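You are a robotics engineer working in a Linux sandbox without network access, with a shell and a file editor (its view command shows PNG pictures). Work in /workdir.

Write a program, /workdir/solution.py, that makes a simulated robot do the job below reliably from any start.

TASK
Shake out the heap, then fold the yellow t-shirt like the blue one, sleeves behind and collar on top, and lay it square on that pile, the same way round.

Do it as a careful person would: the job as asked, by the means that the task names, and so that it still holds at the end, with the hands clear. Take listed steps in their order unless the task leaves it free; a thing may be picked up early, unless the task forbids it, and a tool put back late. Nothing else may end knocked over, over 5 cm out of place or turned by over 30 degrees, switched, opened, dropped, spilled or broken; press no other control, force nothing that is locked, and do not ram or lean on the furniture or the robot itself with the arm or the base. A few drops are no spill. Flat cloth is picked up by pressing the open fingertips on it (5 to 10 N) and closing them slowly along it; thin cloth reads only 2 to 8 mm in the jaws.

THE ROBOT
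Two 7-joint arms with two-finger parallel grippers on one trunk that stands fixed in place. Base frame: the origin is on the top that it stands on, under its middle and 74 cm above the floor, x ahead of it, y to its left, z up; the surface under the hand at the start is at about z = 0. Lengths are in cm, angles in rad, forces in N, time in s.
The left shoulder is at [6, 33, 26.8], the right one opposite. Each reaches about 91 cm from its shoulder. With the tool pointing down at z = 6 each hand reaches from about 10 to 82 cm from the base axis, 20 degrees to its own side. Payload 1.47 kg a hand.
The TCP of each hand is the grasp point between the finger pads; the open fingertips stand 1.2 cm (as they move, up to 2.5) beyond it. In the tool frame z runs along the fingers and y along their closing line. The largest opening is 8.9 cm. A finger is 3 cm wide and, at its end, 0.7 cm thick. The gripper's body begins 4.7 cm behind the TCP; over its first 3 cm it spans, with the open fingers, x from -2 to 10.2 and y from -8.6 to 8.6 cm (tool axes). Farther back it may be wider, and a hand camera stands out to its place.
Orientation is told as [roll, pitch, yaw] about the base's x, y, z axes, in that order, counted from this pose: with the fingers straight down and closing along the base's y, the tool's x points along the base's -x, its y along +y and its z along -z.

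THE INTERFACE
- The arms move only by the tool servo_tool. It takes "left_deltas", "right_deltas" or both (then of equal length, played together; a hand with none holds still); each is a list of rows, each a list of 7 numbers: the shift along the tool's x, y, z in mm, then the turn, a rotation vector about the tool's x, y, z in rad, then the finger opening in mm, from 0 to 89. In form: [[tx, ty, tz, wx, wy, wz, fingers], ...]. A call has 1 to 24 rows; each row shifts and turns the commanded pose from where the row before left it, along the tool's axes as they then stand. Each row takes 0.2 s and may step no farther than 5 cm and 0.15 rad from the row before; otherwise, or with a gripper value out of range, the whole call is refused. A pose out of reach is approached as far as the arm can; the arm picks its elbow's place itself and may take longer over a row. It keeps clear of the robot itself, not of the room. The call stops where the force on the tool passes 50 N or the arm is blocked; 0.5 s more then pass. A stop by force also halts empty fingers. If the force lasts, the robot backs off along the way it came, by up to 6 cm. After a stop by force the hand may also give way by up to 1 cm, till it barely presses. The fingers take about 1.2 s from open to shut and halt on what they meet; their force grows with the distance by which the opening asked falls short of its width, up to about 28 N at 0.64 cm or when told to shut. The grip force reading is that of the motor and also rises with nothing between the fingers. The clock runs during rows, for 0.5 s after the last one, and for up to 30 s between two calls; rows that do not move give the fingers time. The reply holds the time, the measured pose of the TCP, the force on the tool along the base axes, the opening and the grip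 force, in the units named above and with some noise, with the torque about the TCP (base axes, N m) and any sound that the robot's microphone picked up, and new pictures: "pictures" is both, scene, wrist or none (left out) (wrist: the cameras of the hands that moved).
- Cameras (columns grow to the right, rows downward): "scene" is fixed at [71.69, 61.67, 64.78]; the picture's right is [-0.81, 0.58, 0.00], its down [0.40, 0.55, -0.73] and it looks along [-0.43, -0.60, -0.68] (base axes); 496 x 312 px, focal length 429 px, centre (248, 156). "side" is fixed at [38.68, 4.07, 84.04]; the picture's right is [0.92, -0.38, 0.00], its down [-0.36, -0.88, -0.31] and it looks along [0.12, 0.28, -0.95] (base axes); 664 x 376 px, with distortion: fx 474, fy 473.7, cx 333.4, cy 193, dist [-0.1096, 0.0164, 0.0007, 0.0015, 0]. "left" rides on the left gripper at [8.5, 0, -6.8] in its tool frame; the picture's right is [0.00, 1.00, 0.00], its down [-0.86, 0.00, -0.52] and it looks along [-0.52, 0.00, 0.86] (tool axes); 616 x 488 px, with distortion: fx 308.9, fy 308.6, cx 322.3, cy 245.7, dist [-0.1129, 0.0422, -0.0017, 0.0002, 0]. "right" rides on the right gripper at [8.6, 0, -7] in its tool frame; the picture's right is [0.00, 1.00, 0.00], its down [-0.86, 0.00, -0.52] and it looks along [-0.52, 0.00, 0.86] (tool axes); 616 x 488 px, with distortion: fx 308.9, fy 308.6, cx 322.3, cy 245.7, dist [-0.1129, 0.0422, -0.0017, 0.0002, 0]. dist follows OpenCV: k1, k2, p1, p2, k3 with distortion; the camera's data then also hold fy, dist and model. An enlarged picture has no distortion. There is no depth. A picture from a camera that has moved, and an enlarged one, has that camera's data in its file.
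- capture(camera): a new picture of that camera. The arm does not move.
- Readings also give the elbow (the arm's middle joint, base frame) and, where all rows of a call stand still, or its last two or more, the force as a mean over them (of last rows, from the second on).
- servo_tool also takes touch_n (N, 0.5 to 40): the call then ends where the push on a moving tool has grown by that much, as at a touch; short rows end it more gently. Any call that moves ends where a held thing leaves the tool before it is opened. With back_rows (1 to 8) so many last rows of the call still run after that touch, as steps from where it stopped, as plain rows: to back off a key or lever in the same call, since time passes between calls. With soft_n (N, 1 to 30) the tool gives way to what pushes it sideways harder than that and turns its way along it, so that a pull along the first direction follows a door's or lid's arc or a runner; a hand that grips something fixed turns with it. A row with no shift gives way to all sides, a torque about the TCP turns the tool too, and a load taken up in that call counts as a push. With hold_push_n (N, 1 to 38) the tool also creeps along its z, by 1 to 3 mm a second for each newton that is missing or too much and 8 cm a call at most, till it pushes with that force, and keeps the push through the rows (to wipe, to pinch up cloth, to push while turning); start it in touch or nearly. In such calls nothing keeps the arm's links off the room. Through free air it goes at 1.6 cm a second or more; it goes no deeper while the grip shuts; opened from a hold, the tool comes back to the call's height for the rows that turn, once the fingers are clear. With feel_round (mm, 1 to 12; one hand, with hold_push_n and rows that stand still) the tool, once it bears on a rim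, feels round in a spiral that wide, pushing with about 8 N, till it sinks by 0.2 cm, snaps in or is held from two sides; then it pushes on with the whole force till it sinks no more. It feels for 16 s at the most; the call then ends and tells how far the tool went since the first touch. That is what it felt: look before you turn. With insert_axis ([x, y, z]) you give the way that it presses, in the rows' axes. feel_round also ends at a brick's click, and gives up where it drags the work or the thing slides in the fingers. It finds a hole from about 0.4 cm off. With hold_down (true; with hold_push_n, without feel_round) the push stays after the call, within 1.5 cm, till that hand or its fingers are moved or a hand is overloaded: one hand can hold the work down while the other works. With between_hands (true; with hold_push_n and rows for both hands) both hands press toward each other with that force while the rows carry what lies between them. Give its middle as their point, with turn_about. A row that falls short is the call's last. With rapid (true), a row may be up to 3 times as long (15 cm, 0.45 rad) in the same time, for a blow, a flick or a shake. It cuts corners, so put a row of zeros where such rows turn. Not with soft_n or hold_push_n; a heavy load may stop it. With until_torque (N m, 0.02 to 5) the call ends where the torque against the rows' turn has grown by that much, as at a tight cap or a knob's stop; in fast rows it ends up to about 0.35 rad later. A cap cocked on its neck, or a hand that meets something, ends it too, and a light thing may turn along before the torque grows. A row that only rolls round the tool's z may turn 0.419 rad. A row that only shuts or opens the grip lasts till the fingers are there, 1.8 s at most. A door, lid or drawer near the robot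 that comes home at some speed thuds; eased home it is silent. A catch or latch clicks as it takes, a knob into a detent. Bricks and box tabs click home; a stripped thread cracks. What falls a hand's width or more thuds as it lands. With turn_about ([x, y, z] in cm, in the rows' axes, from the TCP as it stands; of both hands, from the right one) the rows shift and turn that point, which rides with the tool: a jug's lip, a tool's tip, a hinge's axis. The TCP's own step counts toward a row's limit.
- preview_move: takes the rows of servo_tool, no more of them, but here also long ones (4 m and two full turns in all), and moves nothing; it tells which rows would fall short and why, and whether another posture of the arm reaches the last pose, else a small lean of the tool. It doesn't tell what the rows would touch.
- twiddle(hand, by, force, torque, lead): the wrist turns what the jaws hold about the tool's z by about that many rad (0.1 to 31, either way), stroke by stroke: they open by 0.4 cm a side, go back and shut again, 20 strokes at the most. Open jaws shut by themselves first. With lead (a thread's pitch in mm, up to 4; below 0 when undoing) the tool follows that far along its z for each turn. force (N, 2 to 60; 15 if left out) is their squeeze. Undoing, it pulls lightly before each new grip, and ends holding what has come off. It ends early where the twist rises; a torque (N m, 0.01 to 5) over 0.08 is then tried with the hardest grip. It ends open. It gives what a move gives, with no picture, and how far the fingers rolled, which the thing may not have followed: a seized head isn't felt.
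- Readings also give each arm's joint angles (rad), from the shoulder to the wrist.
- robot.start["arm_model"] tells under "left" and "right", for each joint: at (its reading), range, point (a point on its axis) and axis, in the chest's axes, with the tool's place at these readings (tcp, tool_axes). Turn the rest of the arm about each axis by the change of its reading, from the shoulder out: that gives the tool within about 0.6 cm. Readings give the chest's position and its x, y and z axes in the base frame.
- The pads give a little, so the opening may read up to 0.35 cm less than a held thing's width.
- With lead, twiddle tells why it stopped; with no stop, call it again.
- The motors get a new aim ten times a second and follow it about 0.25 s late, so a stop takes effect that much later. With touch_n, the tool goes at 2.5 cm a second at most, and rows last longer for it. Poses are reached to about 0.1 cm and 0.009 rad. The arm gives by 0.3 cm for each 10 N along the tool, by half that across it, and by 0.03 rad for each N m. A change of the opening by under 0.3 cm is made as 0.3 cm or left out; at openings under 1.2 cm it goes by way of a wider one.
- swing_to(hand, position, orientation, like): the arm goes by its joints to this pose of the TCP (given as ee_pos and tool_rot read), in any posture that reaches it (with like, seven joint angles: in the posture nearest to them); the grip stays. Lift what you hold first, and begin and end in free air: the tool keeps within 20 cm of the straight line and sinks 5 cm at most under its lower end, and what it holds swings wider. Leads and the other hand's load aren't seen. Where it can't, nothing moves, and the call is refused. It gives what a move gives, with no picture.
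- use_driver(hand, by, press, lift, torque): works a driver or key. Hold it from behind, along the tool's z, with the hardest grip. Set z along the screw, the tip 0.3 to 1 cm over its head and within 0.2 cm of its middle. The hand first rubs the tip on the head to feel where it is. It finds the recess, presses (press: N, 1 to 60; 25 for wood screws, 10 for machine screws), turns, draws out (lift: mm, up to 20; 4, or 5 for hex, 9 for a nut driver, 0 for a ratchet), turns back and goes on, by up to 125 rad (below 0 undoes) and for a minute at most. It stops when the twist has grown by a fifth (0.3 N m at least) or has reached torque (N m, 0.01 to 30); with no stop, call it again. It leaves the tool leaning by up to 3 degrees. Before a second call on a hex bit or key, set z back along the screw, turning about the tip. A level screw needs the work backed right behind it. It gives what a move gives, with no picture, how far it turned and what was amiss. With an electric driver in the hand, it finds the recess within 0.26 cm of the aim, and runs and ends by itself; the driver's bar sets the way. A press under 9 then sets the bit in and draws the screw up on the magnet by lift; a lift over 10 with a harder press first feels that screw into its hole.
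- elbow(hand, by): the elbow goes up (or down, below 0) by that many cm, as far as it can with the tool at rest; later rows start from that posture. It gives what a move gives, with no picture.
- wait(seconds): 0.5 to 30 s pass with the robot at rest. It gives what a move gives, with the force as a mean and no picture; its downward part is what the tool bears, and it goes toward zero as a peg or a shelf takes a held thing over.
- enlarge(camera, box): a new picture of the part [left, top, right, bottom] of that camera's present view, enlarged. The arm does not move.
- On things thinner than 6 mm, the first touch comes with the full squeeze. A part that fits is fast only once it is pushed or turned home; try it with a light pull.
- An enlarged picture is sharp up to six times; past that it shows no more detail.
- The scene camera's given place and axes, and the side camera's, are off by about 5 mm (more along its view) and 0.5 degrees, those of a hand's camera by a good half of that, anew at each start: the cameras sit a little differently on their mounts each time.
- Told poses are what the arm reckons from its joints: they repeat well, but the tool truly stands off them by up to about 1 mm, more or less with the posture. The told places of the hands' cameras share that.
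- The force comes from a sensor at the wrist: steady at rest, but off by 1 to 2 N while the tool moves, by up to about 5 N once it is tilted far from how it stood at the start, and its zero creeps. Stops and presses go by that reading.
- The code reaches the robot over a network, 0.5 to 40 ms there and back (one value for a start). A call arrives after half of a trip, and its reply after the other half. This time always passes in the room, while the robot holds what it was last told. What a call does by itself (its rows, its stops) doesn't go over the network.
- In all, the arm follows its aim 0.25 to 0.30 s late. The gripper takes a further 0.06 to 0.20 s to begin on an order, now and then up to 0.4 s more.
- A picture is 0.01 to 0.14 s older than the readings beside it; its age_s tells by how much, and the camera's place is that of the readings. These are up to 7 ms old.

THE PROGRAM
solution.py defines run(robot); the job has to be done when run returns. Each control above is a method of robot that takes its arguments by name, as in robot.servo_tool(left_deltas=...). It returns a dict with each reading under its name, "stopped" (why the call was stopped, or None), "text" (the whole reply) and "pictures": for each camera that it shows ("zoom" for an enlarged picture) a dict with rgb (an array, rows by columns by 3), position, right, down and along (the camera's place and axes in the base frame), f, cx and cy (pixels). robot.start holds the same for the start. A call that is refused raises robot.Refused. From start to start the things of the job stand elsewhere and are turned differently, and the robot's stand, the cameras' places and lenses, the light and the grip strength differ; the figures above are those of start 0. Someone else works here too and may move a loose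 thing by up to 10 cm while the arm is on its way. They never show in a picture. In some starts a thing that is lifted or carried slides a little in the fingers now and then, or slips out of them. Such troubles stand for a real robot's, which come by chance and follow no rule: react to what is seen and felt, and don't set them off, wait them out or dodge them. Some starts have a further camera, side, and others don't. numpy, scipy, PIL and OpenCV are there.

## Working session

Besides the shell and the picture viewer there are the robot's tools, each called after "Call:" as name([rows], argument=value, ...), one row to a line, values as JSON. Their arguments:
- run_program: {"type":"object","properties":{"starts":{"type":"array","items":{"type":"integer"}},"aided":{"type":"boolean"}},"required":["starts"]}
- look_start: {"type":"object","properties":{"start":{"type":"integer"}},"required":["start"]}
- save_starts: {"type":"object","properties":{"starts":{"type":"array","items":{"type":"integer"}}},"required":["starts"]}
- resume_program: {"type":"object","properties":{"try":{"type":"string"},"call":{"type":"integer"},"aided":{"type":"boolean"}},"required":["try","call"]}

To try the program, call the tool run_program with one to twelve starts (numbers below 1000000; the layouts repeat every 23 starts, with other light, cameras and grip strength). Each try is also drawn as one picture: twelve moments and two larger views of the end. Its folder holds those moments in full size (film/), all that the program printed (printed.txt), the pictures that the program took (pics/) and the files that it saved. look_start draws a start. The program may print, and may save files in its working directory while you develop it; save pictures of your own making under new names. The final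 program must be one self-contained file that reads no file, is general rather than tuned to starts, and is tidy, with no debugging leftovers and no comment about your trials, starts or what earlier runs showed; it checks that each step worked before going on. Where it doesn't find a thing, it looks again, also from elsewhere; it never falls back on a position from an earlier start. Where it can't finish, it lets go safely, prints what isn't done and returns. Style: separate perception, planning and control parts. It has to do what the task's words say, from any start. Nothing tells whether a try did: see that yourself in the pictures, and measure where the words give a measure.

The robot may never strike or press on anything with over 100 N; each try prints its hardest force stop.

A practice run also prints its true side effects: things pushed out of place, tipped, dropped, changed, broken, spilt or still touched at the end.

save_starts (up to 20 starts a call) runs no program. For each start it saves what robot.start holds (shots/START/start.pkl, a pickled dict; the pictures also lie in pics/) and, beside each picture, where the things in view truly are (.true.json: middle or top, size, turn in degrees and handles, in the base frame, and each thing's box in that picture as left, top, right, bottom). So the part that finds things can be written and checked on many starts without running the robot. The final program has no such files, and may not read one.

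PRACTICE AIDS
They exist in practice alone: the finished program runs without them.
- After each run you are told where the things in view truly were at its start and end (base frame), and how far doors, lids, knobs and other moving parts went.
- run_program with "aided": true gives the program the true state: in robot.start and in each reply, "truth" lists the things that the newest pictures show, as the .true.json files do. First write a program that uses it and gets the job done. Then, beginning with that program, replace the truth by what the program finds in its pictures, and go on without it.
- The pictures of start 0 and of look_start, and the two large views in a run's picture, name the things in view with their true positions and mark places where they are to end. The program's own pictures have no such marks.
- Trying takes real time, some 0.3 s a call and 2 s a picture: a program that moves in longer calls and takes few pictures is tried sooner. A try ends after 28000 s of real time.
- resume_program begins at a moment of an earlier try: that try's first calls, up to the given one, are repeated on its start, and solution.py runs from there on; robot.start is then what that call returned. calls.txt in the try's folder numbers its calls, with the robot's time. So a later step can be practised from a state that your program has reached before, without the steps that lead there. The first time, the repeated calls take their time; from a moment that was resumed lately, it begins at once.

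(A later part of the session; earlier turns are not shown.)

```bash
cd /workdir && cat src/20_planning.py
```

```text
# ----------------------------------------------------------------------------- planning

OPEN, SHUT = 89.0, 0.0
CAMERA_ON_TOOL, CAMERA_TILT = np.array([8.55, 0.0, -6.9]), 0.543
WRIST_BEHIND_TCP, WRIST_OFFSET = 26.9, 7.6
SHELF_DEPTH, SHELF_UNDERSIDE, HEADROOM = 22.0, 60.0, 82.0

# The hand as balls in the tool frame: fingers, knuckles, camera, body and wrist.
HAND_BALLS = np.array([(0, 0, 0, 3.5), (0, 6.5, -6.5, 2.8), (0, -6.5, -6.5, 2.8), (8.2, 0, -7.5, 2.8),
                       (0, 0, -13, 6.5), (0, 0, -20, 6.0), (0, 0, -27, 6.5)])

LEANS = np.array([(x, y) for x in np.arange(-20, 21) for y in np.arange(-20, 21) if x * x + y * y <= 400]) * 0.05


def lean_turns(leans):
    """The turns that make fingers lean by these level vectors, whose length is the angle."""
    return Rotation.from_rotvec(np.cross(-UP, np.c_[leans, np.zeros(len(leans))])).as_matrix()


LEAN_TURNS = lean_turns(LEANS)


@dataclass
class Pose:
    """Place, axes and finger opening of a tool; None keeps what was before."""
    p: np.ndarray = None
    axes: np.ndarray = None
    grip: float = None
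    strain: float = 0.0

    @property
    def lean(self):
        return unit(self.axes[:2, 2]) * math.acos(np.clip(-self.axes[2, 2], -1, 1))

    def after(self, before):
        return Pose(before.p if self.p is None else np.asarray(self.p, float),
                    before.axes if self.axes is None else self.axes,
                    before.grip if self.grip is None else self.grip)


def upright(facing):
    """Axes of a tool that points straight down, its camera standing out towards a heading."""
    return tool_axes(-UP, at(towards(facing), 0.0))


def rows_unit(vectors):
    return vectors / np.maximum(np.linalg.norm(vectors, axis=-1, keepdims=True), 1e-9)


def hand_for(y):
    """The hand that works alone at a place this far to the left."""
    return "right" if y < -15 else "left"


def viewing_pose(eye, target):
    """Tool pose that puts the hand's camera at the eye, aimed at the target."""
    axes = tool_axes(np.subtract(target, eye), np.array([1.0, 0.0, 0.0])) @ turn((0, 1, 0), CAMERA_TILT)
    return Pose(np.asarray(eye, float) - axes @ CAMERA_ON_TOOL, axes, OPEN)


def wrist_spin(shoulder, tcp, axes):
    """How far the wrist is turned from the middle of its range, and where the middle has the camera."""
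    fingers = axes[..., 2]
    outward = rows_unit((tcp - WRIST_BEHIND_TCP * fingers - shoulder) * (1, 1, 0)) + 0.15 * UP
    neutral = rows_unit(outward - fingers * np.sum(outward * fingers, axis=-1, keepdims=True))
    camera = axes[..., 0]
    return np.arctan2(np.sum(camera * np.cross(fingers, neutral), axis=-1), np.sum(camera * neutral, axis=-1)), neutral


class Room:
    """Chooses tool poses that the arms reach and that keep clear of the wall and of the shelf above its foot."""

    def __init__(self, shoulders, wall):
        self.shoulders, self.wall = shoulders, wall

    def strain(self, hand, tcp, axes):
        """By how many cm each of these poses asks too much of the arm or of the room, and of the wrist."""
        spin, neutral = wrist_spin(self.shoulders[hand], tcp, axes)
        reach = np.linalg.norm(tcp - WRIST_BEHIND_TCP * axes[:, :, 2] - WRIST_OFFSET * neutral - self.shoulders[hand], axis=1)
        balls = tcp[:, None] + np.einsum("nij,kj->nki", axes, HAND_BALLS[:, :3])
        front, top = balls[..., 0] + HAND_BALLS[:, 3], balls[..., 2] + HAND_BALLS[:, 3]
        shelf = np.minimum(front - (self.wall - SHELF_DEPTH), top - SHELF_UNDERSIDE)
        excess = [reach - 62.5, 18.5 - reach, front.max(axis=1) - (self.wall - 1.7), shelf.max(axis=1),
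                  top.max(axis=1) - HEADROOM]
        return np.maximum(excess, 0).sum(axis=0), 10 * np.maximum(np.abs(spin) - 2.7, 0)

    def pose(self, hand, tip, facing, lean=(0.0, 0.0), grip=SHUT, level=False):
        """The pose that has the fingertips at a point, with the fingers leaning as near to a wish as can be.

        The point's height is that of the fingertips' lowest corner; level keeps both fingertips equally high.
        """
        leans = np.outer(np.arange(-12, 13) * 0.05, towards(facing)) if level else LEANS
        axes = (lean_turns(leans) if level else LEAN_TURNS) @ upright(facing)
        drop = 1.5 * np.abs(axes[:, 2, 0]) + (grip / 20 + 0.6) * np.abs(axes[:, 2, 1])
        tcp = np.asarray(tip, float) + np.outer(drop, UP) - axes[:, :, 2] * fingertip_reach(grip)
        strain, twist = self.strain(hand, tcp, axes)
        best = np.argmin(strain + np.sum((leans - lean) ** 2, axis=1))
        return Pose(tcp[best], axes[best], grip, float(strain[best] + twist[best]))


@dataclass
class Grasp:
    """A pinch over an edge of the cloth: one finger stands on it, depth inside the edge, the other beside it.

    On thick cloth the hand tilts so that the outer finger runs lower, by the scoop, and takes the lowest layer too.
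    The jaws read the least width or more if they have taken all the layers that are meant.
    """
    edge: np.ndarray
    inward: np.ndarray
    depth: float = 2.3
    gap: float = 2.0
    floor: float = 0.0
    thickness: float = 0.3
    scoop: float = 0.0
    least: float = 0.15
    lean: tuple = (0.0, 0.0)
    facing: float = None

    @property
    def spot(self):
        return self.edge + self.inward * self.depth

    @property
    def opening(self):
        return min(OPEN, 10 * (self.depth + self.gap))

    def pose(self, room, hand):
        height = self.floor + self.thickness
        shut = room.pose(hand, at(self.spot, height), self.facing, self.lean, level=True)
        middle = self.spot - self.inward * self.opening / 20
        pose = room.pose(hand, at(middle, height), self.facing, shut.lean, self.opening, level=True)
        last = self.pivoted(pose, SHUT, self.tilt(SHUT))
        strain = max(pose.strain, shut.strain, float(room.strain(hand, last.p[None], last.axes[None])[0][0]))
        return replace(self.pivoted(pose, self.opening, self.tilt(self.opening)), strain=strain)

    def tilt(self, grip):
        return self.scoop / max(3.0, grip / 10 + 0.35)

    def pivoted(self, pose, grip, by):
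        """The pose, at another opening and tilted further, that keeps the inner fingertip in its place."""
        inner = np.sign(pose.axes[:2, 1] @ self.inward)
        tip = pose.p + pose.axes @ (0.0, inner * pose.grip / 20, fingertip_reach(pose.grip))
        axes = lean_turns(self.inward[None] * by)[0] @ pose.axes
        return Pose(tip - axes @ (0.0, inner * grip / 20, fingertip_reach(grip)), axes, grip)

    def closing(self, start):
        """The poses in which the outer finger closes on the inner one."""
        return [self.pivoted(start, grip, self.tilt(grip) - self.tilt(self.opening))
                for grip in self.opening * np.array([1, 1, 0.75, 0.5, 0.25, 0, 0])]


def edge_grasp(shape, xy, outward, **details):
    return Grasp(shape.edge_on(xy, outward), -outward, **details)


def tip_grasp(shape, tip):
    return Grasp(tip, shape.inward(tip), depth=2.8, thickness=0.4)


def aim(room, hand, grasp, later=(), avoid=None):
    """Settles which way the camera faces in a grasp; returns the strain of the better way.

    later lists the points, with the turn, that the hand goes to next; avoid is where the other hand stands.
    """
    def judged(facing):
        pose = replace(grasp, facing=facing).pose(room, hand)
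        strain = pose.strain + sum(room.pose(hand, point, facing + by).strain for point, by in later)
        crowding = 0.0 if avoid is None else max(0.0, 18.0 - np.linalg.norm(grasp.spot + 8.5 * towards(facing) - avoid))
        spin = abs(wrist_spin(room.shoulders[hand], pose.p, pose.axes)[0])
        return strain + crowding + 3 * (1 + pose.axes[2, 2]) + 0.1 * spin, strain, facing

    _, strain, grasp.facing = min(judged(heading(grasp.inward) + by) for by in (-math.pi / 2, math.pi / 2))
    return strain


def aim_freely(room, hand, grasp, later=(), avoid=None):
    """Like aim, but the fingers may also close at a slant to the way into the cloth.

    Fingers that have to lean touch with their hind corners only, so they are set that much further on.
    """
    options = [replace(grasp, inward=towards(heading(grasp.inward) + by)) for by in (0, -0.3, 0.3, -0.6, 0.6)]
    for option in options:
        aim(room, hand, option, avoid=avoid)
        option.edge = option.edge + 2.0 * option.pose(room, hand).lean
    strains = [aim(room, hand, option, later, avoid) for option in options]
    best = int(np.argmin(np.array(strains) + (0, 0.1, 0.1, 0.3, 0.3)))
    return options[best], strains[best]


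def farthest_tips(shape):
    """The two pointed places of an outline that lie farthest apart, the left one first."""
    points, bluntness = shape.outline[::2], shape.filled_angle()[::2]
    worth = np.linalg.norm(points[:, None] - points, axis=2) - 1.5 * (bluntness[:, None] + bluntness)
    return sorted(points[list(np.unravel_index(np.argmax(worth), worth.shape))], key=lambda p: -p[1])


def tip_towards(shape, distances):
    """The pointed place of an outline for which a distance is largest."""
    return shape.outline[np.argmax(distances - 1.0 * shape.filled_angle())]


def outermost_tip(shape):
    return tip_towards(shape, np.linalg.norm(shape.outline - shape.centre, axis=1))


def sleeve_tips(shape):
    """The ends of the sleeves of a shirt that was drawn away from the robot by its hem, the left one first."""
    return [tip_towards(shape, shape.outline @ towards(side * 2.0)) for side in (1, -1)]


def hem_grasps(shape, body):
    """Grasps at the two corners of the hem, the left one first."""
    grasps = [edge_grasp(shape, body.point(5.0, side * (body.width / 2 - 2.3)), -body.rise) for side in (1, -1)]
    return sorted(grasps, key=lambda grasp: -grasp.edge[1])


def sleeve_grasp(shape, body, side, deeper):
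    reach, up = reach_of_sleeve(shape, body, side)
    up = np.clip(up, 0.6 * body.length, 0.76 * body.length)
    return edge_grasp(shape, body.point(up), left_of(body.rise) * side, depth=np.clip(reach - 0.5, 1.8, 2.4) + deeper)


def corner_lines(shape, box, along):
    """For each hand, a point just inside its side of a folded shirt whose axis points away from the robot."""
    lengthwise, across = box.local(shape.points).T
    band = across[np.abs(lengthwise - along) < 1.0]
    if not len(band):
        raise Trouble("the shirt has lost its shape")
    middle, half = (band.max() + band.min()) / 2, max(np.ptp(band) / 2 - 2.1, 6.4)
    return {h: box.point(along, middle + side_of(h) * half) for h in HANDS}


def side_fold(room, shape, body, side, width, deeper):
    """Grasps at a sleeve and at the hem, and where they go to fold that side in to a width."""
    outward, line = left_of(body.rise) * side, width / 2 - 0.15 + 0.2 * side
    near = "left" if outward[1] > 0 else "right"
    grasps = {near: sleeve_grasp(shape, body, side, deeper),
              other(near): edge_grasp(shape, body.point(2.6), outward, depth=2.0 + deeper)}
    heights = {near: 1.5 if side > 0 else 2.1, other(near): 1.5}
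    ends = {h: at(grasp.spot - 2 * outward * (side * body.local(grasp.spot)[1] - line), heights[h])
            for h, grasp in grasps.items()}
    for hand, grasp in grasps.items():
        aim(room, hand, grasp, [(ends[hand], 0.0)], grasps[other(hand)].spot)
    return grasps, ends


def half_fold(shape, strip, deeper):
    """Grasps at the shoulders of a strip, and where they go so as to end just short of its hem."""
    grasps, ends = {}, {}
    for hand, point in corner_lines(shape, strip, 4.5 - strip.length / 2).items():
        side = side_of(hand)
        slant = heading(strip.axis) - side * 0.2
        grasps[hand] = grasp = Grasp(shape.edge_on(point, -strip.axis), towards(slant), 2.8 + deeper, thickness=0.5,
                                     scoop=0.3, facing=slant + side * math.pi / 2, lean=-left_of(strip.axis) * side * 0.1)
        ends[hand] = at(strip.point(strip.length / 2 - grasp.depth - 1.0, strip.local(grasp.spot)[1]), 2.3)
    return grasps, ends


def corner_grasps(shape, packet, hem, reaching, deeper):
    """Grasps at the two corners by the collar that take the hem underneath too.

    Both cameras face the pile, and the hand that has to reach across to it leans away from the other.
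    """
    facing, grasps = heading(packet.axis) - side_of(reaching) * math.pi / 2, {}
    for hand, point in corner_lines(shape, packet, packet.length / 2 - 4.5).items():
        edge = shape.edge_on(point, packet.axis)
        depth = 4.0 + deeper + np.clip((edge - hem) @ packet.axis, 0.0, 2.0)
        grasps[hand] = Grasp(edge, -packet.axis, depth, gap=1.8, thickness=0.9, scoop=0.75, least=0.42, facing=facing,
                             lean=towards(facing) * (0.3 if hand == reaching else -0.05))
    return grasps


def squaring_turn(left, right):
    """The turn that sets two hands side by side."""
    return wrap(math.pi / 2 - heading(left - right))


def side_by_side(middle, span, by=0.0):
    """Points for both hands, a span apart round a middle and turned about it by an angle."""
    half = at(towards(math.pi / 2 + by) * span / 2, 0.0)
    return {h: np.add(middle, half * side_of(h)) for h in HANDS}


def lifting_path(left, right, centre):
    """Middles, with the turn still to make, through which two hands rise from their spots and come side by side."""
    middle, by = (left + right) / 2, squaring_turn(left, right)
    first, last = at(middle + 0.1 * (centre - middle), 10.0), at((0.3 * middle[0] + 0.7 * centre[0], centre[1]), 20.0)
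    return [(first + (last - first) * k, (k - 1) * by) for k in np.linspace(0, 1, 2 + int(abs(by) / 0.4))]


def spreading_points(hand, left, right, centre, span, height):
    """Points, with the turn made by then, that a hand passes when both hands spread the shirt from two spots."""
    by = squaring_turn(left, right)
    lifting = [(side_by_side(middle, np.linalg.norm(left - right), rest)[hand], by + rest)
               for middle, rest in lifting_path(left, right, centre)]
    laying = [(max(12.0, centre[0] + 13.0 - height), centre[1], height), (centre[0] + 18.5, centre[1], 1.0)]
    return lifting + [(side_by_side(middle, span)[hand], by) for middle in laying]


def laying_path(hang, run):
    """Points (way made, height) along which a hanging cloth is drawn down flat over a run."""
    return [(min(1.5, run - hang + 1), hang), (0.45 * hang, 0.6 * hang), (0.82 * hang, 0.26 * hang),
            (run - 0.06 * hang, 0.08 * hang), (run, 0.0)]


def folding_path(start, end, count=8):
    """Points of an arch along which the fingertips carry an edge over a fold."""
    rise = 0.36 * np.linalg.norm(end[:2] - start) + 0.5
    return [at(start + (end[:2] - start) * (1 - math.cos(a)) / 2, rise * math.sin(a) + 0.4 + (end[2] - 0.4) * a / math.pi)
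            for a in np.arange(1, count + 1) * math.pi / count]


def misplacement(packet, pile):
    """By how much the edges of a folded shirt lie off those of the pile at the worst corner."""
    return float(np.abs(pile.local(packet.corners()) - pile.local(pile.corners())).max())


def folding_flaws(shape, packet, pile):
    """The ways in which a folded shirt may be untidy, each with its share of what is allowed."""
    roundness = max(np.linalg.norm(shape.outline - corner, axis=1).min() for corner in packet.corners())
    return {"it differs from the pile in size": max(abs(packet.length - pile.length), abs(packet.width - pile.width)) / 2.5,
            "something sticks out": packet.overhang(shape.outline) / 1.4,
            "it is not square": roundness / 3.2,
            "its collar is not in the middle": abs(collar_offset(shape, packet)) / 3.2,
            "its front is not on top": 20.0 / max(shape.printed, 1.0)}


def stacking_flaws(shape, packet, pile):
    off = max(misplacement(packet, pile), packet.overhang(uncovered_pile(shape)))
    return {**folding_flaws(shape, packet, pile), "it does not lie square on the pile": off / 2.5}


def reject(flaws, allowance):
    found = [flaw for flaw, share in flaws.items() if share > allowance]
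    if found:
        raise Trouble("the folded shirt is not right: " + ", ".join(found))
```

```bash
cd /workdir && cat src/40_control.py src/50_skills.py
```

```text
# ----------------------------------------------------------------------------- control

FINGERS_DOWN = np.diag([-1.0, 1.0, -1.0])
ROWS_PER_CALL, ROW_TURN = 24, 0.135


class Arm:
    """Kinematics of one arm."""

    def __init__(self, model, chest):
        self.readings = np.array(model["at"])
        self.limits = np.array(model["range"])
        self.points = np.array(model["point"]) + chest
        self.joint_axes = np.array([unit(a) for a in model["axis"]])
        self.tcp = np.array(model["tcp"]) + chest
        self.tool = np.array(model["tool_axes"]).T
        self.shoulder = self.points[0]

    def forward(self, angles):
        axes, shift, points, joint_axes = np.eye(3), np.zeros(3), [], []
        for point, axis, change in zip(self.points, self.joint_axes, angles - self.readings):
            points.append(axes @ point + shift)
            joint_axes.append(axes @ axis)
            step = turn(axis, change)
            shift = shift + axes @ (point - step @ point)
            axes = axes @ step
        return axes @ self.tcp + shift, axes @ self.tool, np.array(points), np.array(joint_axes)

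    def posture(self, p, axes):
        """Joint angles for a pose with the elbow up, and the distance by which they miss it."""
        sense = self.joint_axes[0][2]
        angles = np.array([sense * heading(p - self.shoulder), -0.2, 0, 1.9, 0, 1.2, sense * self.spin(p, axes)])
        for _ in range(40):
            tcp, tool, points, joint_axes = self.forward(angles)
            error = np.r_[(p - tcp) / 30, Rotation.from_matrix(axes @ tool.T).as_rotvec()]
            if np.linalg.norm(error) < 1e-3:
                break
            jacobian = np.vstack([np.cross(joint_axes, tcp - points).T / 30, joint_axes.T])
            inverse = jacobian.T @ np.linalg.inv(jacobian @ jacobian.T + 1e-3 * np.eye(6))
            step = inverse @ error - (np.eye(7) - inverse @ jacobian)[:, 2] * 0.3 * angles[2]
            angles = np.clip(angles + step * min(1, 0.4 / np.abs(step).max()), *self.limits.T)
        return angles, 30 * np.linalg.norm(error)

    def spin(self, p, axes):
        return float(wrist_spin(self.shoulder, p, axes)[0])

    def sweep(self, start, end):
        """The turn between two poses as a tilt and a roll that stays within the wrist's range."""
        tilt = turn_between(start.axes[:, 2], end.axes[:, 2])
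        tilted = cv2.Rodrigues(tilt)[0] @ start.axes
        roll = math.atan2(end.axes[:, 0] @ tilted[:, 1], end.axes[:, 0] @ tilted[:, 0])
        spins = [self.spin(start.p + (end.p - start.p) * k, self.axes_at(start, tilt, roll, k))
                 for k in np.linspace(0, 1, 7)]
        return tilt, roll + spins[-1] - np.unwrap(spins)[-1]

    @staticmethod
    def axes_at(start, tilt, roll, share):
        return cv2.Rodrigues(tilt * share)[0] @ start.axes @ turn(UP, roll * share)


class Hands:
    """Moves both tools along poses in the base frame and keeps the newest readings."""

    def __init__(self, robot):
        self.robot = robot
        self.reading = robot.start
        chest = np.array(robot.start["chest position"])
        self.arm = {h: Arm(robot.start["arm_model"][h], chest) for h in HANDS}
        self.grip = {h: OPEN for h in HANDS}

    def call(self, control, **arguments):
        try:
            reply = getattr(self.robot, control)(**arguments)
        except self.robot.Refused as refusal:
            raise Trouble(f"{control} was refused: {refusal}") from refusal
        if "left_ee_pos" in reply:
            self.reading = reply
        return reply

    @property
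    def time(self):
        return self.reading["t"]

    def pose(self, hand):
        angles = self.reading[hand + "_tool_rot"]
        axes = Rotation.from_euler("xyz", angles).as_matrix() @ FINGERS_DOWN
        return Pose(np.array(self.reading[hand + "_ee_pos"], float), axes, self.grip[hand])

    def width(self, hand):
        return self.reading[hand + "_width"]

    def picture(self, camera):
        return self.call("capture", camera=camera)["pictures"][camera]

    def tip(self, hand):
        pose = self.pose(hand)
        return pose.p + pose.axes[:, 2] * fingertip_reach(pose.grip)

    def holds(self, hand):
        return self.grip[hand] == SHUT and self.width(hand) > 0.03

    def play(self, paths, **options):
        """Runs one row for each pose of the paths; tells whether a touch that was asked for ended it.

        Where an arm falls short, or open fingers merely part from the cloth, the rest of the path is run again.
        """
        done, shortfalls = 0, 0
        while done < len(next(iter(paths.values()))):
            parts = {h: path[done:done + ROWS_PER_CALL] for h, path in paths.items()}
            rows = {h + "_deltas": self.rows(h, part, 149.0 if options.get("rapid") else 49.9) for h, part in parts.items()}
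            stopped = self.call("servo_tool", **rows, **options)["stopped"]
            if stopped and "left the tool" in stopped and all(pose.grip > SHUT for part in parts.values() for pose in part):
                stopped = None
            for h, part in parts.items():
                self.grip[h] = part[-1].grip if not stopped or part[0].grip == part[-1].grip else self.opening(h)
            if stopped and "touch_n" in options and not any(word in stopped for word in ("limit", "blocked", "left the")):
                return True
            if stopped:
                raise Trouble(stopped)
            misses = np.max([[np.linalg.norm(self.pose(h).p - pose.p) for pose in part] for h, part in parts.items()], axis=0)
            if misses[-1] < 1.5 or "hold_push_n" in options:
                done += len(misses)
                continue
            shortfalls += 1
            if shortfalls > 2:
                raise Trouble("an arm cannot follow its path")
            done += min(int(np.argmin(misses)) + 1, len(misses) - 1)
        return False

    def opening(self, hand):
        return min(OPEN, 10 * self.width(hand)) if self.width(hand) > 1.5 else SHUT

    def rows(self, hand, path, longest):
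        before, rows = self.pose(hand), []
        for pose in path:
            shift = before.axes.T @ (pose.p - before.p) * 10
            rotation = Rotation.from_matrix(before.axes.T @ pose.axes).as_rotvec()
            rotation *= min(1.0, 0.149 / max(np.linalg.norm(rotation), 1e-9))
            shift *= min(1.0, longest / max(np.linalg.norm(shift), 1e-9))
            rows.append([float(v) for v in (*shift, *rotation, pose.grip)])
            before = Pose(before.p + before.axes @ shift / 10, before.axes @ cv2.Rodrigues(rotation)[0])
        return rows

    def paths(self, legs, step):
        """Poses along straight legs; each leg maps hands to goals and may name its own step."""
        hands = [h for h in HANDS if any(h in leg for leg in legs)]
        now = {h: self.pose(h) for h in hands}
        paths = {h: [] for h in hands}
        for leg in legs:
            goals = {h: leg.get(h, Pose()).after(now[h]) for h in hands}
            sweeps = {h: self.arm[h].sweep(now[h], goals[h]) for h in hands}
            count = max(max(np.linalg.norm(goals[h].p - now[h].p) / leg.get("step", step),
                            math.hypot(np.linalg.norm(sweeps[h][0]), sweeps[h][1]) / ROW_TURN) for h in hands)
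            count = max(1, math.ceil(count))
            for h in hands:
                paths[h] += [Pose(now[h].p + (goals[h].p - now[h].p) * k / count,
                                  Arm.axes_at(now[h], *sweeps[h], k / count), goals[h].grip)
                             for k in range(1, count + 1)]
            now = goals
        return paths

    def move(self, *legs, step=4.2, **options):
        return self.play(self.paths(legs, step), **options)

    def raise_elbow(self, hand, tolerance=0.4):
        """Keeps the elbow over the line from shoulder to wrist, out of the other arm's way."""
        if abs(self.reading[hand + "_joint angles"][2]) > tolerance:
            self.call("elbow", hand=hand, by=30.0)

    def swing(self, hand, pose):
        """Goes to a pose by the joints, into the posture with the elbow up."""
        angles, _ = self.arm[hand].posture(pose.p, pose.axes)
        rpy = Rotation.from_matrix(pose.axes @ FINGERS_DOWN).as_euler("xyz")
        self.call("swing_to", hand=hand, position=[float(v) for v in pose.p],
                  orientation=[float(v) for v in rpy], like=[float(v) for v in angles])


class Skills:
    """Looking, pinching, shaking and laying, with one hand or with both."""

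    def __init__(self, robot):
        self.hands = Hands(robot)
        self.room = Room({h: self.hands.arm[h].shoulder for h in HANDS}, wall=math.inf)
        self.facing = {h: 0.0 for h in HANDS}

    def poses(self, tips, lean=None, grip=SHUT, slack=2.5, facing=None):
        """A leg that brings the fingertips of some hands to points."""
        facing, lean = facing or self.facing, lean or dict.fromkeys(tips, (0.0, 0.0))
        leg = {h: self.room.pose(h, tip, facing[h], lean[h], grip) for h, tip in tips.items()}
        if max(pose.strain for pose in leg.values()) > slack:
            raise Trouble("a place is out of reach")
        return leg

    def abreast(self, middle, span, by=0.0):
        """A leg that brings the hands side by side round a point, the pair turned about it by an angle."""
        return self.poses(side_by_side(middle, span, by), facing={h: facing + by for h, facing in self.facing.items()})

    def rest(self, hand):
        return self.room.pose(hand, (31, side_of(hand) * 38, 27), 0.0, grip=OPEN)

    def clearing(self, hands):
        """Legs that take empty hands up from the cloth and out to their own sides."""
        low = [h for h in hands if self.hands.tip(h)[2] < 16]
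        up = {h: Pose(at(self.hands.pose(h).p, max(11.0, self.hands.pose(h).p[2]))) for h in low}
        aside = {h: self.room.pose(h, (35, side_of(h) * 20, 20), 0.0, grip=OPEN) for h in low}
        return [up, aside] if low else []

    def view(self, hand, eye, target, height):
        """A map of the table from a hand's camera, the other hand out of the way unless it holds something."""
        free = [h for h in HANDS if not self.hands.holds(h)]
        leg = {h: viewing_pose(eye, at(target, 0.0)) if h == hand else self.rest(h) for h in free}
        self.hands.move(*self.clearing(free), leg)
        for h in free:
            self.hands.raise_elbow(h)
            if h != hand and abs(self.hands.reading[h + "_joint angles"][2]) > 1.2:
                self.hands.swing(h, leg[h])
        return TopView(self.hands.picture(hand), height, self.hands.pose(hand))

    def lower_on(self, grasps):
        """Brings the open fingers down on their grasps, by way of a place from which the elbows stay up."""
        hands = self.hands
        down = {h: grasp.pose(self.room, h) for h, grasp in grasps.items()}
        if max(pose.strain for pose in down.values()) > 1.0:
            raise Trouble("the cloth is out of reach")

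        def above(by):
            return {h: replace(pose, p=pose.p + UP * by) for h, pose in down.items()}

        idle = {h: self.rest(h) for h in HANDS if h not in grasps and not hands.holds(h)}
        near = {h: self.room.pose(h, (np.clip(pose.p[0], 28, 48), pose.p[1] + side_of(h) * 7, 21), grasps[h].facing,
                                  grip=pose.grip)
                for h, pose in down.items() if np.linalg.norm(hands.pose(h).p - pose.p) > 20}
        for leg in ([{**near, **idle}] if near else []) + [above(8.0)]:
            hands.move(leg)
            for hand in grasps:
                hands.raise_elbow(hand, 0.55)
        hands.move({**above(1.2), "step": 3.0}, {**above(0.0), "step": 0.6})
        floor = max(grasp.floor for grasp in grasps.values())
        if floor > 0:
            hands.move(above(-floor), step=0.4, touch_n=4.0)

    def pinch(self, grasps):
        """Takes the cloth over its edges: the inner fingers press and stay, the outer ones close on them."""
        hands = self.hands
        self.facing.update({h: grasp.facing for h, grasp in grasps.items()})
        try:
            self.lower_on(grasps)
        except Trouble as trouble:
            raise Missed(str(trouble)) from trouble
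        hands.play({h: grasp.closing(hands.pose(h)) for h, grasp in grasps.items()}, hold_push_n=7.0)
        weak = [h for h in grasps if hands.reading[h + "_grasp_force"] < 14]
        if weak:
            hands.play({h: [replace(hands.pose(h), grip=grip) for grip in (3.2, SHUT, SHUT)] for h in weak})
        if any(hands.width(h) < grasp.least for h, grasp in grasps.items()):
            self.release({h: -grasp.inward for h, grasp in grasps.items()})
            raise Missed("the fingers did not take the cloth")

    def check_hold(self, holding):
        if not all(self.hands.holds(h) for h in holding):
            raise Trouble("a hand holds no cloth")

    def shake(self, holding, offsets):
        here = {h: self.hands.pose(h) for h in holding}
        self.hands.play({h: [replace(pose, p=pose.p + offset) for offset in np.array(offsets, float)]
                         for h, pose in here.items()}, rapid=True)
        self.check_hold(holding)

    def stretch(self, longest):
        """Draws the hands apart till the cloth between them is taut; returns its span."""
        left, right = (self.hands.tip(h) for h in HANDS)
        more = longest - np.linalg.norm(left - right)
        if more > 1:
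            self.hands.move({h: Pose(self.hands.pose(h).p + unit(left - right) * side_of(h) * more / 2) for h in HANDS},
                            step=0.5, touch_n=2.5)
        self.check_hold(HANDS)
        return np.linalg.norm(self.hands.tip("left") - self.hands.tip("right"))

    def release(self, outwards, way=3.5, rise=1.0, opening=26.0):
        """Opens and strokes outwards just over the cloth, which lays down the edge that was held."""
        hands = self.hands
        tips, lean = {h: hands.tip(h) for h in outwards}, {h: hands.pose(h).lean for h in outwards}

        def leg(ahead, height, grip):
            return self.poses({h: tip + at(outwards[h] * ahead, height - 1.5 * abs(hands.pose(h).axes[2, 0]))
                               for h, tip in tips.items()}, lean, grip, slack=np.inf)

        hands.play({h: [replace(hands.pose(h), grip=10 * hands.width(h) + 12)] for h in outwards})
        hands.move({**leg(0.5, 0.6 * rise, opening), "step": 1.2}, {**leg(way, rise, opening), "step": 1.2},
                   leg(way, rise + 6, max(opening, 34.0)))
```

```bash
cd /workdir && cat src/60_job.py
```

```text
# ----------------------------------------------------------------------------- the job

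ATTEMPTS, SPREADS = 5, 12
LAST_ATTEMPT_S, LAST_SPREAD_S = 1100.0, 1600.0


@dataclass
class Laid:
    """Where the hands let go of the shirt when they last spread it, and whether they held its hem."""
    ends: list
    by_hem: bool


class Job(Skills):
    """The steps of the task; each looks first, checks what the one before has left and ends with empty hands."""

    def __init__(self, robot):
        super().__init__(robot)
        self.pile = self.pile_top = self.centre = self.laid = None
        self.shaken = False

    @property
    def shirt_length(self):
        return 2 * self.pile.length + 1.0

    @property
    def shirt_width(self):
        return 0.75 * self.shirt_length

    # ---- finding things

    def survey(self):
        """Finds the wall and the pile, and from them the free part of the table."""
        hands = self.hands
        starts = {h: hands.pose(h).p for h in HANDS}
        hands.move({h: Pose((min(p[0], 36.0), side_of(h) * max(side_of(h) * p[1], 22.0), 30.0)) for h, p in starts.items()})
        hands.swing("right", viewing_pose((36, -30, 44), (33, -38, 0)))
        self.find_wall()
        self.find_pile()
        self.centre = np.array([min(self.room.wall, 72.0) - 34.5, np.clip(self.pile.centre[1] + 43.0, 0.0, 8.0)])

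    def find_wall(self):
        for y in (22, 4, 34):
            self.hands.swing("left", viewing_pose((42, y, 42), (50, y, 0)))
            depth = free_depth(TopView(self.hands.picture("left"), 0.0, self.hands.pose("left")))
            if depth > 62:
                self.room.wall = depth
                return
        raise Trouble("no free table was found to fold the shirt on")

    def find_pile(self):
        """Measures the top shirt of the pile from two places."""
        for y in (-38, -52, -16, 16, 40):
            first = find_pile(self.view(hand_for(y), (36, y + 8, 44), (33, y), 3.0))
            if first is None:
                continue
            x, y = first.centre
            hand = hand_for(y)
            second = find_pile(self.view(hand, (x + 4, y, 38), (x - 1, y), 3.0))
            if second is None or second.cut_off:
                continue
            baseline = np.linalg.norm(np.subtract(first.view.picture["position"], second.view.picture["position"])[:2])
            if first.cut_off or baseline < 12:
                first = find_pile(self.view(hand, (x + 8, y - side_of(hand) * 16, 40), (x, y), 3.0))
            if first is None:
                continue
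            top = float(np.clip(height_between(first, second), 1.0, 12.0)) + 0.9
            outline = find_pile(TopView(second.view.picture, top - 0.5, second.view.gripper))
            if outline is not None:
                self.pile, self.pile_top = folded_box(outline), top
                return
        raise Trouble("the blue shirt was not found")

    def look(self, near=None, eye=54.0, height=0.5, bridge=0.4):
        """The whole outline of the yellow shirt; where it is not in full view, from other places too."""
        places = [self.centre if near is None else near] + [self.centre + (x, y) for x in (14, -5) for y in (24, -24)]
        for x, y in places:
            for _ in range(3):
                ahead = min(x + 3, 42.0 if eye > 40 else 56.0)
                shape = find_shirt(self.view(hand_for(y), (ahead, y, eye), (x - 0.2 * eye, y), height), bridge)
                if shape is None:
                    break
                if not shape.cut_off:
                    return shape
                x, y = (shape.outline.min(axis=0) + shape.outline.max(axis=0)) / 2
            eye = 54.0
        raise Trouble("the yellow shirt was not found")

    def look_at_packet(self, near, axis, floor):
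        shape = self.look(near, 36.0 + floor / 2, floor + 2.0, bridge=3.5)
        return shape, fit_box(shape, axis)

    # ---- shaking out

    def flatten(self):
        """Shakes the shirt out till it lies flat on its face, collar towards the robot."""
        near = None if self.shaken else self.centre + (16, 22)
        size, rounds, failures = self.shirt_length * self.shirt_width, 0, 0
        for _ in range(SPREADS):
            shape = self.look() if near is None else self.look(near, 38.0, 1.0)
            body = find_body(shape, self.shirt_width)
            hem_free = body is not None and body.misfit < 2.2 and shape.area > 0.62 * size
            flat = hem_free and body.length > 0.93 * self.shirt_length and shape.area > 0.85 * size
            face_up, on_pile = shape.printed >= 15, area_of(self.pile.contains(shape.points)) > 4
            before, self.laid, near = self.laid, None, None
            if flat and self.shaken and not face_up and not on_pile and body.rise[0] < -0.95:
                if rounds > 2 or lies_evenly(shape, body):
                    return shape, body
            if self.hands.time > LAST_SPREAD_S:
                break
            try:
                if on_pile:
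                    self.fetch(shape)
                elif failures % 3 == 2:
                    self.spread_by_tail(tip_grasp(shape, outermost_tip(shape)))
                elif flat and face_up and body.rise[0] < -0.7:
                    self.turn_round(shape, body)
                elif before is not None and before.by_hem:
                    self.spread_by_tips(shape, sleeve_tips(shape))
                elif hem_free:
                    self.spread_by_hem(*hem_grasps(shape, body))
                    rounds += 1
                elif before is not None:
                    self.spread_by_apex(shape, before.ends)
                elif not self.shaken:
                    near = (self.draw_in if failures else self.spread_by_tips)(shape, farthest_tips(shape))
                else:
                    self.spread_by_tail(tip_grasp(shape, outermost_tip(shape)))
                failures = 0
            except Trouble:
                failures += 1
                self.let_go()
        raise Trouble("the shirt does not lie flat")

    def spread_by_tips(self, shape, tips):
        """Spreads the shirt between two tips, or, if they are out of reach, draws it in and tells where to."""
        left, right = (tip_grasp(shape, tip) for tip in tips)
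        grasps = {}
        for hand, grasp, rival in (("left", left, right), ("right", right, left)):
            later = spreading_points(hand, left.spot, right.spot, self.centre, 36.0, 35.0)
            grasps[hand], strain = aim_freely(self.room, hand, grasp, later, rival.spot)
            if strain > 0.5:
                return self.draw_in(shape, tips)
        self.pinch(grasps)
        self.spread(0.8 * self.shirt_length, 1.25 * self.shirt_length)
        return None

    def draw_in(self, shape, tips):
        """Drags the shirt by one tip to where both hands reach it, in a bow that keeps that tip on its own side."""
        for hand, side in (("left", 1), ("right", -1), ("left", -1), ("right", 1)):
            bow = [self.centre + (x, side * y) for x, y in ((10, 2), (-2, 6), (-6, 22))]
            grasp, strain = aim_freely(self.room, hand, tip_grasp(shape, tips[side < 0]), [(at(p, 3), 0.0) for p in bow])
            if strain <= 0.5:
                break
        self.pinch({hand: grasp})
        way = [at(p, 3.0) for p in (grasp.spot + 0.1 * (bow[0] - grasp.spot), *bow)] + [at(bow[-1] + (0, side), 0.6)]
        self.hands.move(*(self.poses({hand: point}) for point in way), step=2.5)
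        self.check_hold([hand])
        self.release({hand: towards(side * 2.2)})
        return self.centre + (6, side * 14)

    def spread_by_apex(self, shape, ends):
        """Goes on from a shirt that was spread between two ends and does not show its hem."""
        depths = np.abs((shape.outline - ends[0]) @ left_of(unit(ends[1] - ends[0])))
        apex = tip_towards(shape, depths)
        if depths.max() > 0.55 * self.shirt_length and np.linalg.norm(ends[1] - ends[0]) > 0.95 * self.shirt_length:
            far = tip_towards(shape, np.linalg.norm(shape.outline - apex, axis=1))
            self.spread_by_tips(shape, sorted((apex, far), key=lambda p: -p[1]))
        else:
            self.spread_by_tail(tip_grasp(shape, apex))

    def fetch(self, shape):
        """Takes the shirt off the pile by the edge that faces the free part of the table."""
        outward = unit(self.centre - self.pile.centre)
        edge = shape.edge_on(shape.centre, outward)
        shape = find_shirt(self.view(hand_for(edge[1]), at(edge, 42), edge - (6, 0), self.pile_top))
        if shape is None:
            raise Missed("the shirt is no longer at the pile")
        grasp = edge_grasp(shape, edge, outward, depth=3.2, thickness=0.4)
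        self.spread_by_tail(replace(grasp, floor=self.pile_top if self.pile.overhang(grasp.spot) < 3.0 else 0.0))

    def spread_by_tail(self, grasp):
        """Dangles the shirt from one tip and spreads it between that and the end that hangs lowest."""
        options = [(*aim_freely(self.room, h, grasp, [(at(self.centre + (0, side_of(h) * 24), 1), 0.0)]), h) for h in HANDS]
        grasp, _, hand = min(options, key=lambda o: o[1] - 0.01 * side_of(o[2]) * (grasp.edge[1] - self.centre[1]))
        self.pinch({hand: grasp})
        self.trail(hand)
        helper, held = other(hand), self.hands.tip(hand)[:2]
        x, y = self.centre + (0, side_of(helper) * 12)
        shape = find_shirt(self.view(helper, (x + 3, y, 42), (x - 3, y), 0.8))
        if shape is None:
            raise Trouble("the shirt's end was not found")
        distances = np.linalg.norm(shape.outline - held, axis=1)
        if distances.max() < 22:
            raise Trouble("the shirt did not unfold")
        self.pinch({helper: aim_freely(self.room, helper, tip_grasp(shape, tip_towards(shape, distances)))[0]})
        self.spread(0.8 * self.shirt_length, 1.25 * self.shirt_length)

    def trail(self, hand):
        """Shakes the shirt from one hand and draws it out across the table."""
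        side, (x, y), hang = side_of(hand), self.centre, 1.25 * self.shirt_length
        start, lean = self.hands.tip(hand), {hand: (0.35, -side * 0.75)}
        up = self.poses({hand: at(start + 0.1 * (at(self.centre, 0) - start), max(start[2], 14.0))})
        self.facing[hand] = -side * 1.0
        self.hands.move({**up, other(hand): self.rest(other(hand))}, self.poses({hand: (x, y + side * 4, 34)}),
                        self.poses({hand: (x, y - side * 10, hang + 1)}, lean))
        self.shake([hand], [(0, 0, 5), (0, 0, 5), (0, 0, -5), (0, 0, -5)] * 3 + [(0, 0, 0)] * 2)
        self.facing[hand] = -side * math.pi / 2
        self.hands.move(self.poses({hand: (x, y - side * 22, hang - 4)}, lean),
                        self.poses({hand: (x + 2, y + side * 4, 18)}), self.poses({hand: (x + 3, y + side * 24, 2)}))
        self.check_hold([hand])

    def spread_by_hem(self, left, right):
        span = np.linalg.norm(left.spot - right.spot)
        if not 22 < span < self.shirt_width + 3:
            raise Trouble("the corners of the hem were not found")
        for hand, grasp, rival in (("left", left, right), ("right", right, left)):
            aim(self.room, hand, grasp, spreading_points(hand, left.spot, right.spot, self.centre, 28.0, 42.0), rival.spot)
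        self.pinch({"left": left, "right": right})
        self.spread(self.shirt_length - 2.0, span + 2.6, by_hem=True)

    def turn_round(self, shape, body):
        """Lays the hem down a quarter turn round, and spreads the shirt with the hands on the other corners."""
        left, right = (replace(grasp, facing=heading(grasp.inward) - math.pi / 2) for grasp in hem_grasps(shape, body))
        self.pinch({"left": left, "right": right})
        self.facing = dict.fromkeys(HANDS, math.pi / 2)
        x, hang, quarter = self.centre[0], self.shirt_length - 2.0, -math.pi / 2
        way = [(at((left.spot + right.spot) / 2 - (3, 0), 10.0), -squaring_turn(left.spot, right.spot)),
               ((x - 2, 2, hang), 0.0), ((x - 5, 0, hang), quarter / 3), ((x - 6, 0, hang), 2 * quarter / 3)]
        way += [(point, quarter) for point in ((x - 6, 2, hang), (x - 2, 6, 28), (x - 1, 6, 14), (x - 1, 0, 5), (x - 1, -7, 0.7))]
        self.hands.move(*(self.abreast(point, np.linalg.norm(left.spot - right.spot) - 1.0, by) for point, by in way))
        self.check_hold(HANDS)
        far, near = (self.hands.tip(h)[:2] for h in HANDS)
        self.facing, outward = dict.fromkeys(HANDS, 0.0), towards(quarter)
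        self.release(dict.fromkeys(HANDS, outward), 4.5, 0.2)
        shape = self.look()
        self.spread_by_hem(*(edge_grasp(shape, end, outward) for end in (near, far)))

    def spread(self, hang, widest, by_hem=False):
        """Lifts what both hands hold, shakes it out between them and draws it flat on to the table."""
        hands, (x, y) = self.hands, self.centre
        left, right = (hands.tip(h)[:2] for h in HANDS)
        span = np.linalg.norm(left - right) - 0.6
        self.facing = {h: facing + squaring_turn(left, right) for h, facing in self.facing.items()}

        def both(ahead, z):
            return self.abreast((ahead, y, z), span)

        hands.move(*(self.abreast(middle, span, by) for middle, by in lifting_path(left, right, self.centre)),
                   both(x - 7, hang + 2))
        for _ in range(2):
            span = self.stretch(widest) - 0.5
            self.shake(HANDS, [(5, 0, 3), (5, 0, 3), (-5, 0, -2), (-5, 0, -2)] * 2 + [(0, 0, 0)] * 2)
            if span > 0.8 * widest:
                break
        self.shaken = True
        end = x + self.shirt_length / 2 - 2.0
        start = max(12.0, end - hang - 8.0)
        hands.move(both(start, hang + 2), *(both(start + way, z + 0.7) for way, z in laying_path(hang, end - start)))
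        self.check_hold(HANDS)
        self.laid = Laid([hands.tip(h)[:2] for h in HANDS], by_hem)
        self.release(dict.fromkeys(HANDS, towards(0.0)), 4.5, 0.2)

    def set_down(self, holding):
        """Brings cloth that hangs from the hands to the middle of the table, and lowers it."""
        hands = self.hands
        middle = np.mean([hands.tip(h) for h in holding], axis=0)
        if middle[2] > 12 and len(holding) == 1:
            free = other(holding[0])
            hands.move(*self.clearing([free]), {free: self.rest(free)})
            self.trail(holding[0])
        elif middle[2] > 12:
            hands.move(*({h: Pose(hands.pose(h).p + at(self.centre + (ahead, 0), z) - middle) for h in holding}
                         for ahead, z in ((0, middle[2]), (12, 5.0))))

    def let_go(self):
        """Sets down whatever the hands still hold, opens them and lifts them off the cloth."""
        hands = self.hands
        holding = [h for h in HANDS if hands.holds(h)]
        with suppress(Trouble):
            hands.play({h: [replace(hands.pose(h), grip=SHUT if h in holding else 40.0)] for h in HANDS})
            if holding:
                self.set_down(holding)
        with suppress(Trouble):
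            hands.play({h: [replace(hands.pose(h), grip=40.0)] * 2 for h in HANDS})
            hands.move({h: Pose(at(hands.pose(h).p, max(18.0, hands.pose(h).p[2]))) for h in HANDS})

    # ---- folding

    @staticmethod
    def insist(step, *arguments):
        """Repeats a step whose pinch missed, each time a little deeper into the cloth."""
        for deeper in (0.0, 0.7):
            with suppress(Missed):
                return step(*arguments, deeper)
        return step(*arguments, 1.4)

    def fold(self, shape, body):
        """Folds a flat shirt; returns the middle of its hem."""
        body = refit_body(shape, body)
        self.insist(self.draw_sleeves_out, shape, body)
        for side in (1, -1):
            body = self.insist(self.fold_side, body, side)
        return self.insist(self.fold_in_half, body.rise)

    def draw_sleeves_out(self, shape, body, deeper):
        """Pulls both sleeves apart, which takes the pleats out of the shoulders."""
        if deeper:
            shape = self.look()
        sides = {"left": -1, "right": 1}
        grasps = {h: sleeve_grasp(shape, body, side, deeper) for h, side in sides.items()}
        for hand, grasp in grasps.items():
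            aim(self.room, hand, grasp)
        self.pinch(grasps)
        self.hands.move(self.poses({h: at(grasp.spot, 1.3) for h, grasp in grasps.items()}))
        self.hands.move(self.poses({h: at(body.point(0.73 * body.length, side * 0.545 * self.shirt_length), 0.8)
                                    for h, side in sides.items()}), step=0.5, touch_n=2.5)
        self.check_hold(HANDS)
        self.release({h: left_of(body.rise) * side for h, side in sides.items()}, 3.5, 0.4)

    def fold_over(self, grasps, ends):
        """Pinches edges of the cloth and lays them over to the far side of a fold."""
        self.pinch(grasps)
        paths = {h: folding_path(grasp.spot, ends[h]) for h, grasp in grasps.items()}
        lean = {h: grasp.lean for h, grasp in grasps.items()}
        self.hands.move(*(self.poses(dict(zip(paths, points)), lean) for points in zip(*paths.values())), step=3.0)
        self.check_hold(grasps)
        self.release({h: unit(ends[h][:2] - grasp.spot) for h, grasp in grasps.items()})

    def fold_side(self, body, side, deeper):
        """Folds one side of the body, with its sleeve, on to the back; returns the body as it lay before."""
        shape = self.look()
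        if side > 0:
            body = refit_body(shape, body)
        else:
            body = refit_folded_body(shape, body, side, (body.width + self.pile.width) / 2)
        self.fold_over(*side_fold(self.room, shape, body, side, self.pile.width, deeper))
        return body

    def fold_in_half(self, rise, deeper):
        """Lays the shoulders over on to the hem; returns the middle of that."""
        shape = self.look(height=1.0)
        strip = fit_box(shape, -rise)
        if abs(strip.width - self.pile.width) > 3.0 or strip.length < 0.9 * self.shirt_length:
            raise Trouble("the sides are not folded in to the width of the pile")
        self.fold_over(*half_fold(shape, strip, deeper))
        return strip.point(strip.length / 2)

    # ---- stacking

    def stack(self, hem):
        """Lays the folded shirt on the pile, pats it down and checks the result."""
        self.find_pile()
        self.insist(self.lay_on_pile, hem)
        shape, packet = self.look_at_packet(self.pile.centre, self.pile.axis, self.pile_top)
        reject(stacking_flaws(shape, packet, self.pile), 1.4)
        self.pat(packet)
        shape, packet = self.look_at_packet(self.pile.centre, self.pile.axis, self.pile_top)
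        reject(stacking_flaws(shape, packet, self.pile), 1.0)

    def lay_on_pile(self, hem, deeper):
        """Lifts the folded shirt by two corners and draws it flat on to the pile."""
        pile, reaching = self.pile, other(hand_for(self.pile.centre[1]))
        shape, packet = self.look_at_packet(hem - (pile.length / 2, 0), towards(0.0), 0.0)
        reject(folding_flaws(shape, packet, pile), 1.2)
        grasps = corner_grasps(shape, packet, hem, reaching, deeper)
        spots = {h: packet.local(grasp.spot) for h, grasp in grasps.items()}
        hang = np.mean([along for along, _ in spots.values()]) + packet.length / 2
        clear, across_pile = self.pile_top + hang + 4.8, heading(pile.axis) - side_of(reaching) * math.pi / 2

        def over_table(back, z):
            tips = {h: at(grasp.spot - packet.axis * back, z) for h, grasp in grasps.items()}
            return self.poses(tips, {h: grasp.lean for h, grasp in grasps.items()})

        def over_pile(back, z, tilt):
            """Both hands lean away from the table's edge, and by the tilt also away from the robot.

            Their lean swings the hanging end outwards, so they keep to the inner side till that end has landed.
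            """
            aside, inwards = {reaching: 0.65, other(reaching): 0.3}, side_of(reaching) * (0.2 + 0.8 * back / hang)
            tips = {h: at(pile.point(along + 0.3 - back, across + inwards), z - 1.5 * math.sin(aside[h]))
                    for h, (along, across) in spots.items()}
            lean = {h: towards(across_pile) * aside[h] - pile.axis * tilt for h in HANDS}
            return self.poses(tips, lean, facing=dict.fromkeys(HANDS, across_pile))

        flying = [over_pile(0.3 * hang, clear, 0.3), over_pile(hang, clear, 0.55)]
        laying = [over_pile(hang - way, self.pile_top + 2.3 + z, 0.55 * z / hang) for way, z in laying_path(hang, hang)]
        self.approach(grasps, reaching)
        self.pinch(grasps)
        self.hands.move(over_table(0.08 * hang, 0.3 * hang), over_table(0.3 * hang, 0.6 * hang), step=3.0)
        self.check_hold(HANDS)
        self.hands.move(over_table(0.6 * hang, hang), over_table(0.7 * hang, clear), *flying, step=3.0)
        self.check_hold(HANDS)
        self.hands.move(*laying, step=2.0)
        self.check_hold(HANDS)
        self.facing = dict.fromkeys(HANDS, across_pile)
        self.release(dict.fromkeys(HANDS, pile.axis), 1.0, 1.6, 40.0)

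    def approach(self, grasps, first):
        """Brings the hands close to their grasps one after the other, the second by its joints with the elbow up."""
        near = {h: self.room.pose(h, at(grasp.spot + (-3, side_of(h) * 9), 14.0), grasp.facing, grip=OPEN)
                for h, grasp in grasps.items()}
        self.hands.move({first: near[first]})
        with suppress(Trouble):
            self.hands.swing(other(first), near[other(first)])

    def pat(self, packet):
        """Presses the folded shirt down, spot by spot, with the open fingertips."""
        hand, facing = hand_for(packet.centre[1]), heading(packet.axis)

        def over(spot, height):
            return {hand: self.room.pose(hand, at(spot, self.pile_top + height), facing, grip=55.0)}

        leaving = []
        for along in (-0.39, -0.13, 0.13, 0.39):
            for across in (-0.22, 0.22):
                spot = packet.point(along * packet.length, across * packet.width)
                self.hands.move(*leaving, over(spot, 6.5), over(spot, 1.1), step=3.0)
                leaving = [over(spot, 6.5)]
        self.hands.move(*leaving, step=3.0)


def run(robot):
    job = Job(robot)
    try:
        job.survey()
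    except Trouble as trouble:
        print(f"Nothing is done: {trouble}.")
        return
    for _ in range(ATTEMPTS):
        try:
            job.stack(job.fold(*job.flatten()))
            print("The yellow shirt lies folded on the pile.")
            return
        except Trouble as trouble:
            print(f"A step failed: {trouble}.")
            job.let_go()
        if job.hands.time > LAST_ATTEMPT_S:
            break
    print("Not done: the yellow shirt does not lie neatly folded on the pile.")
```

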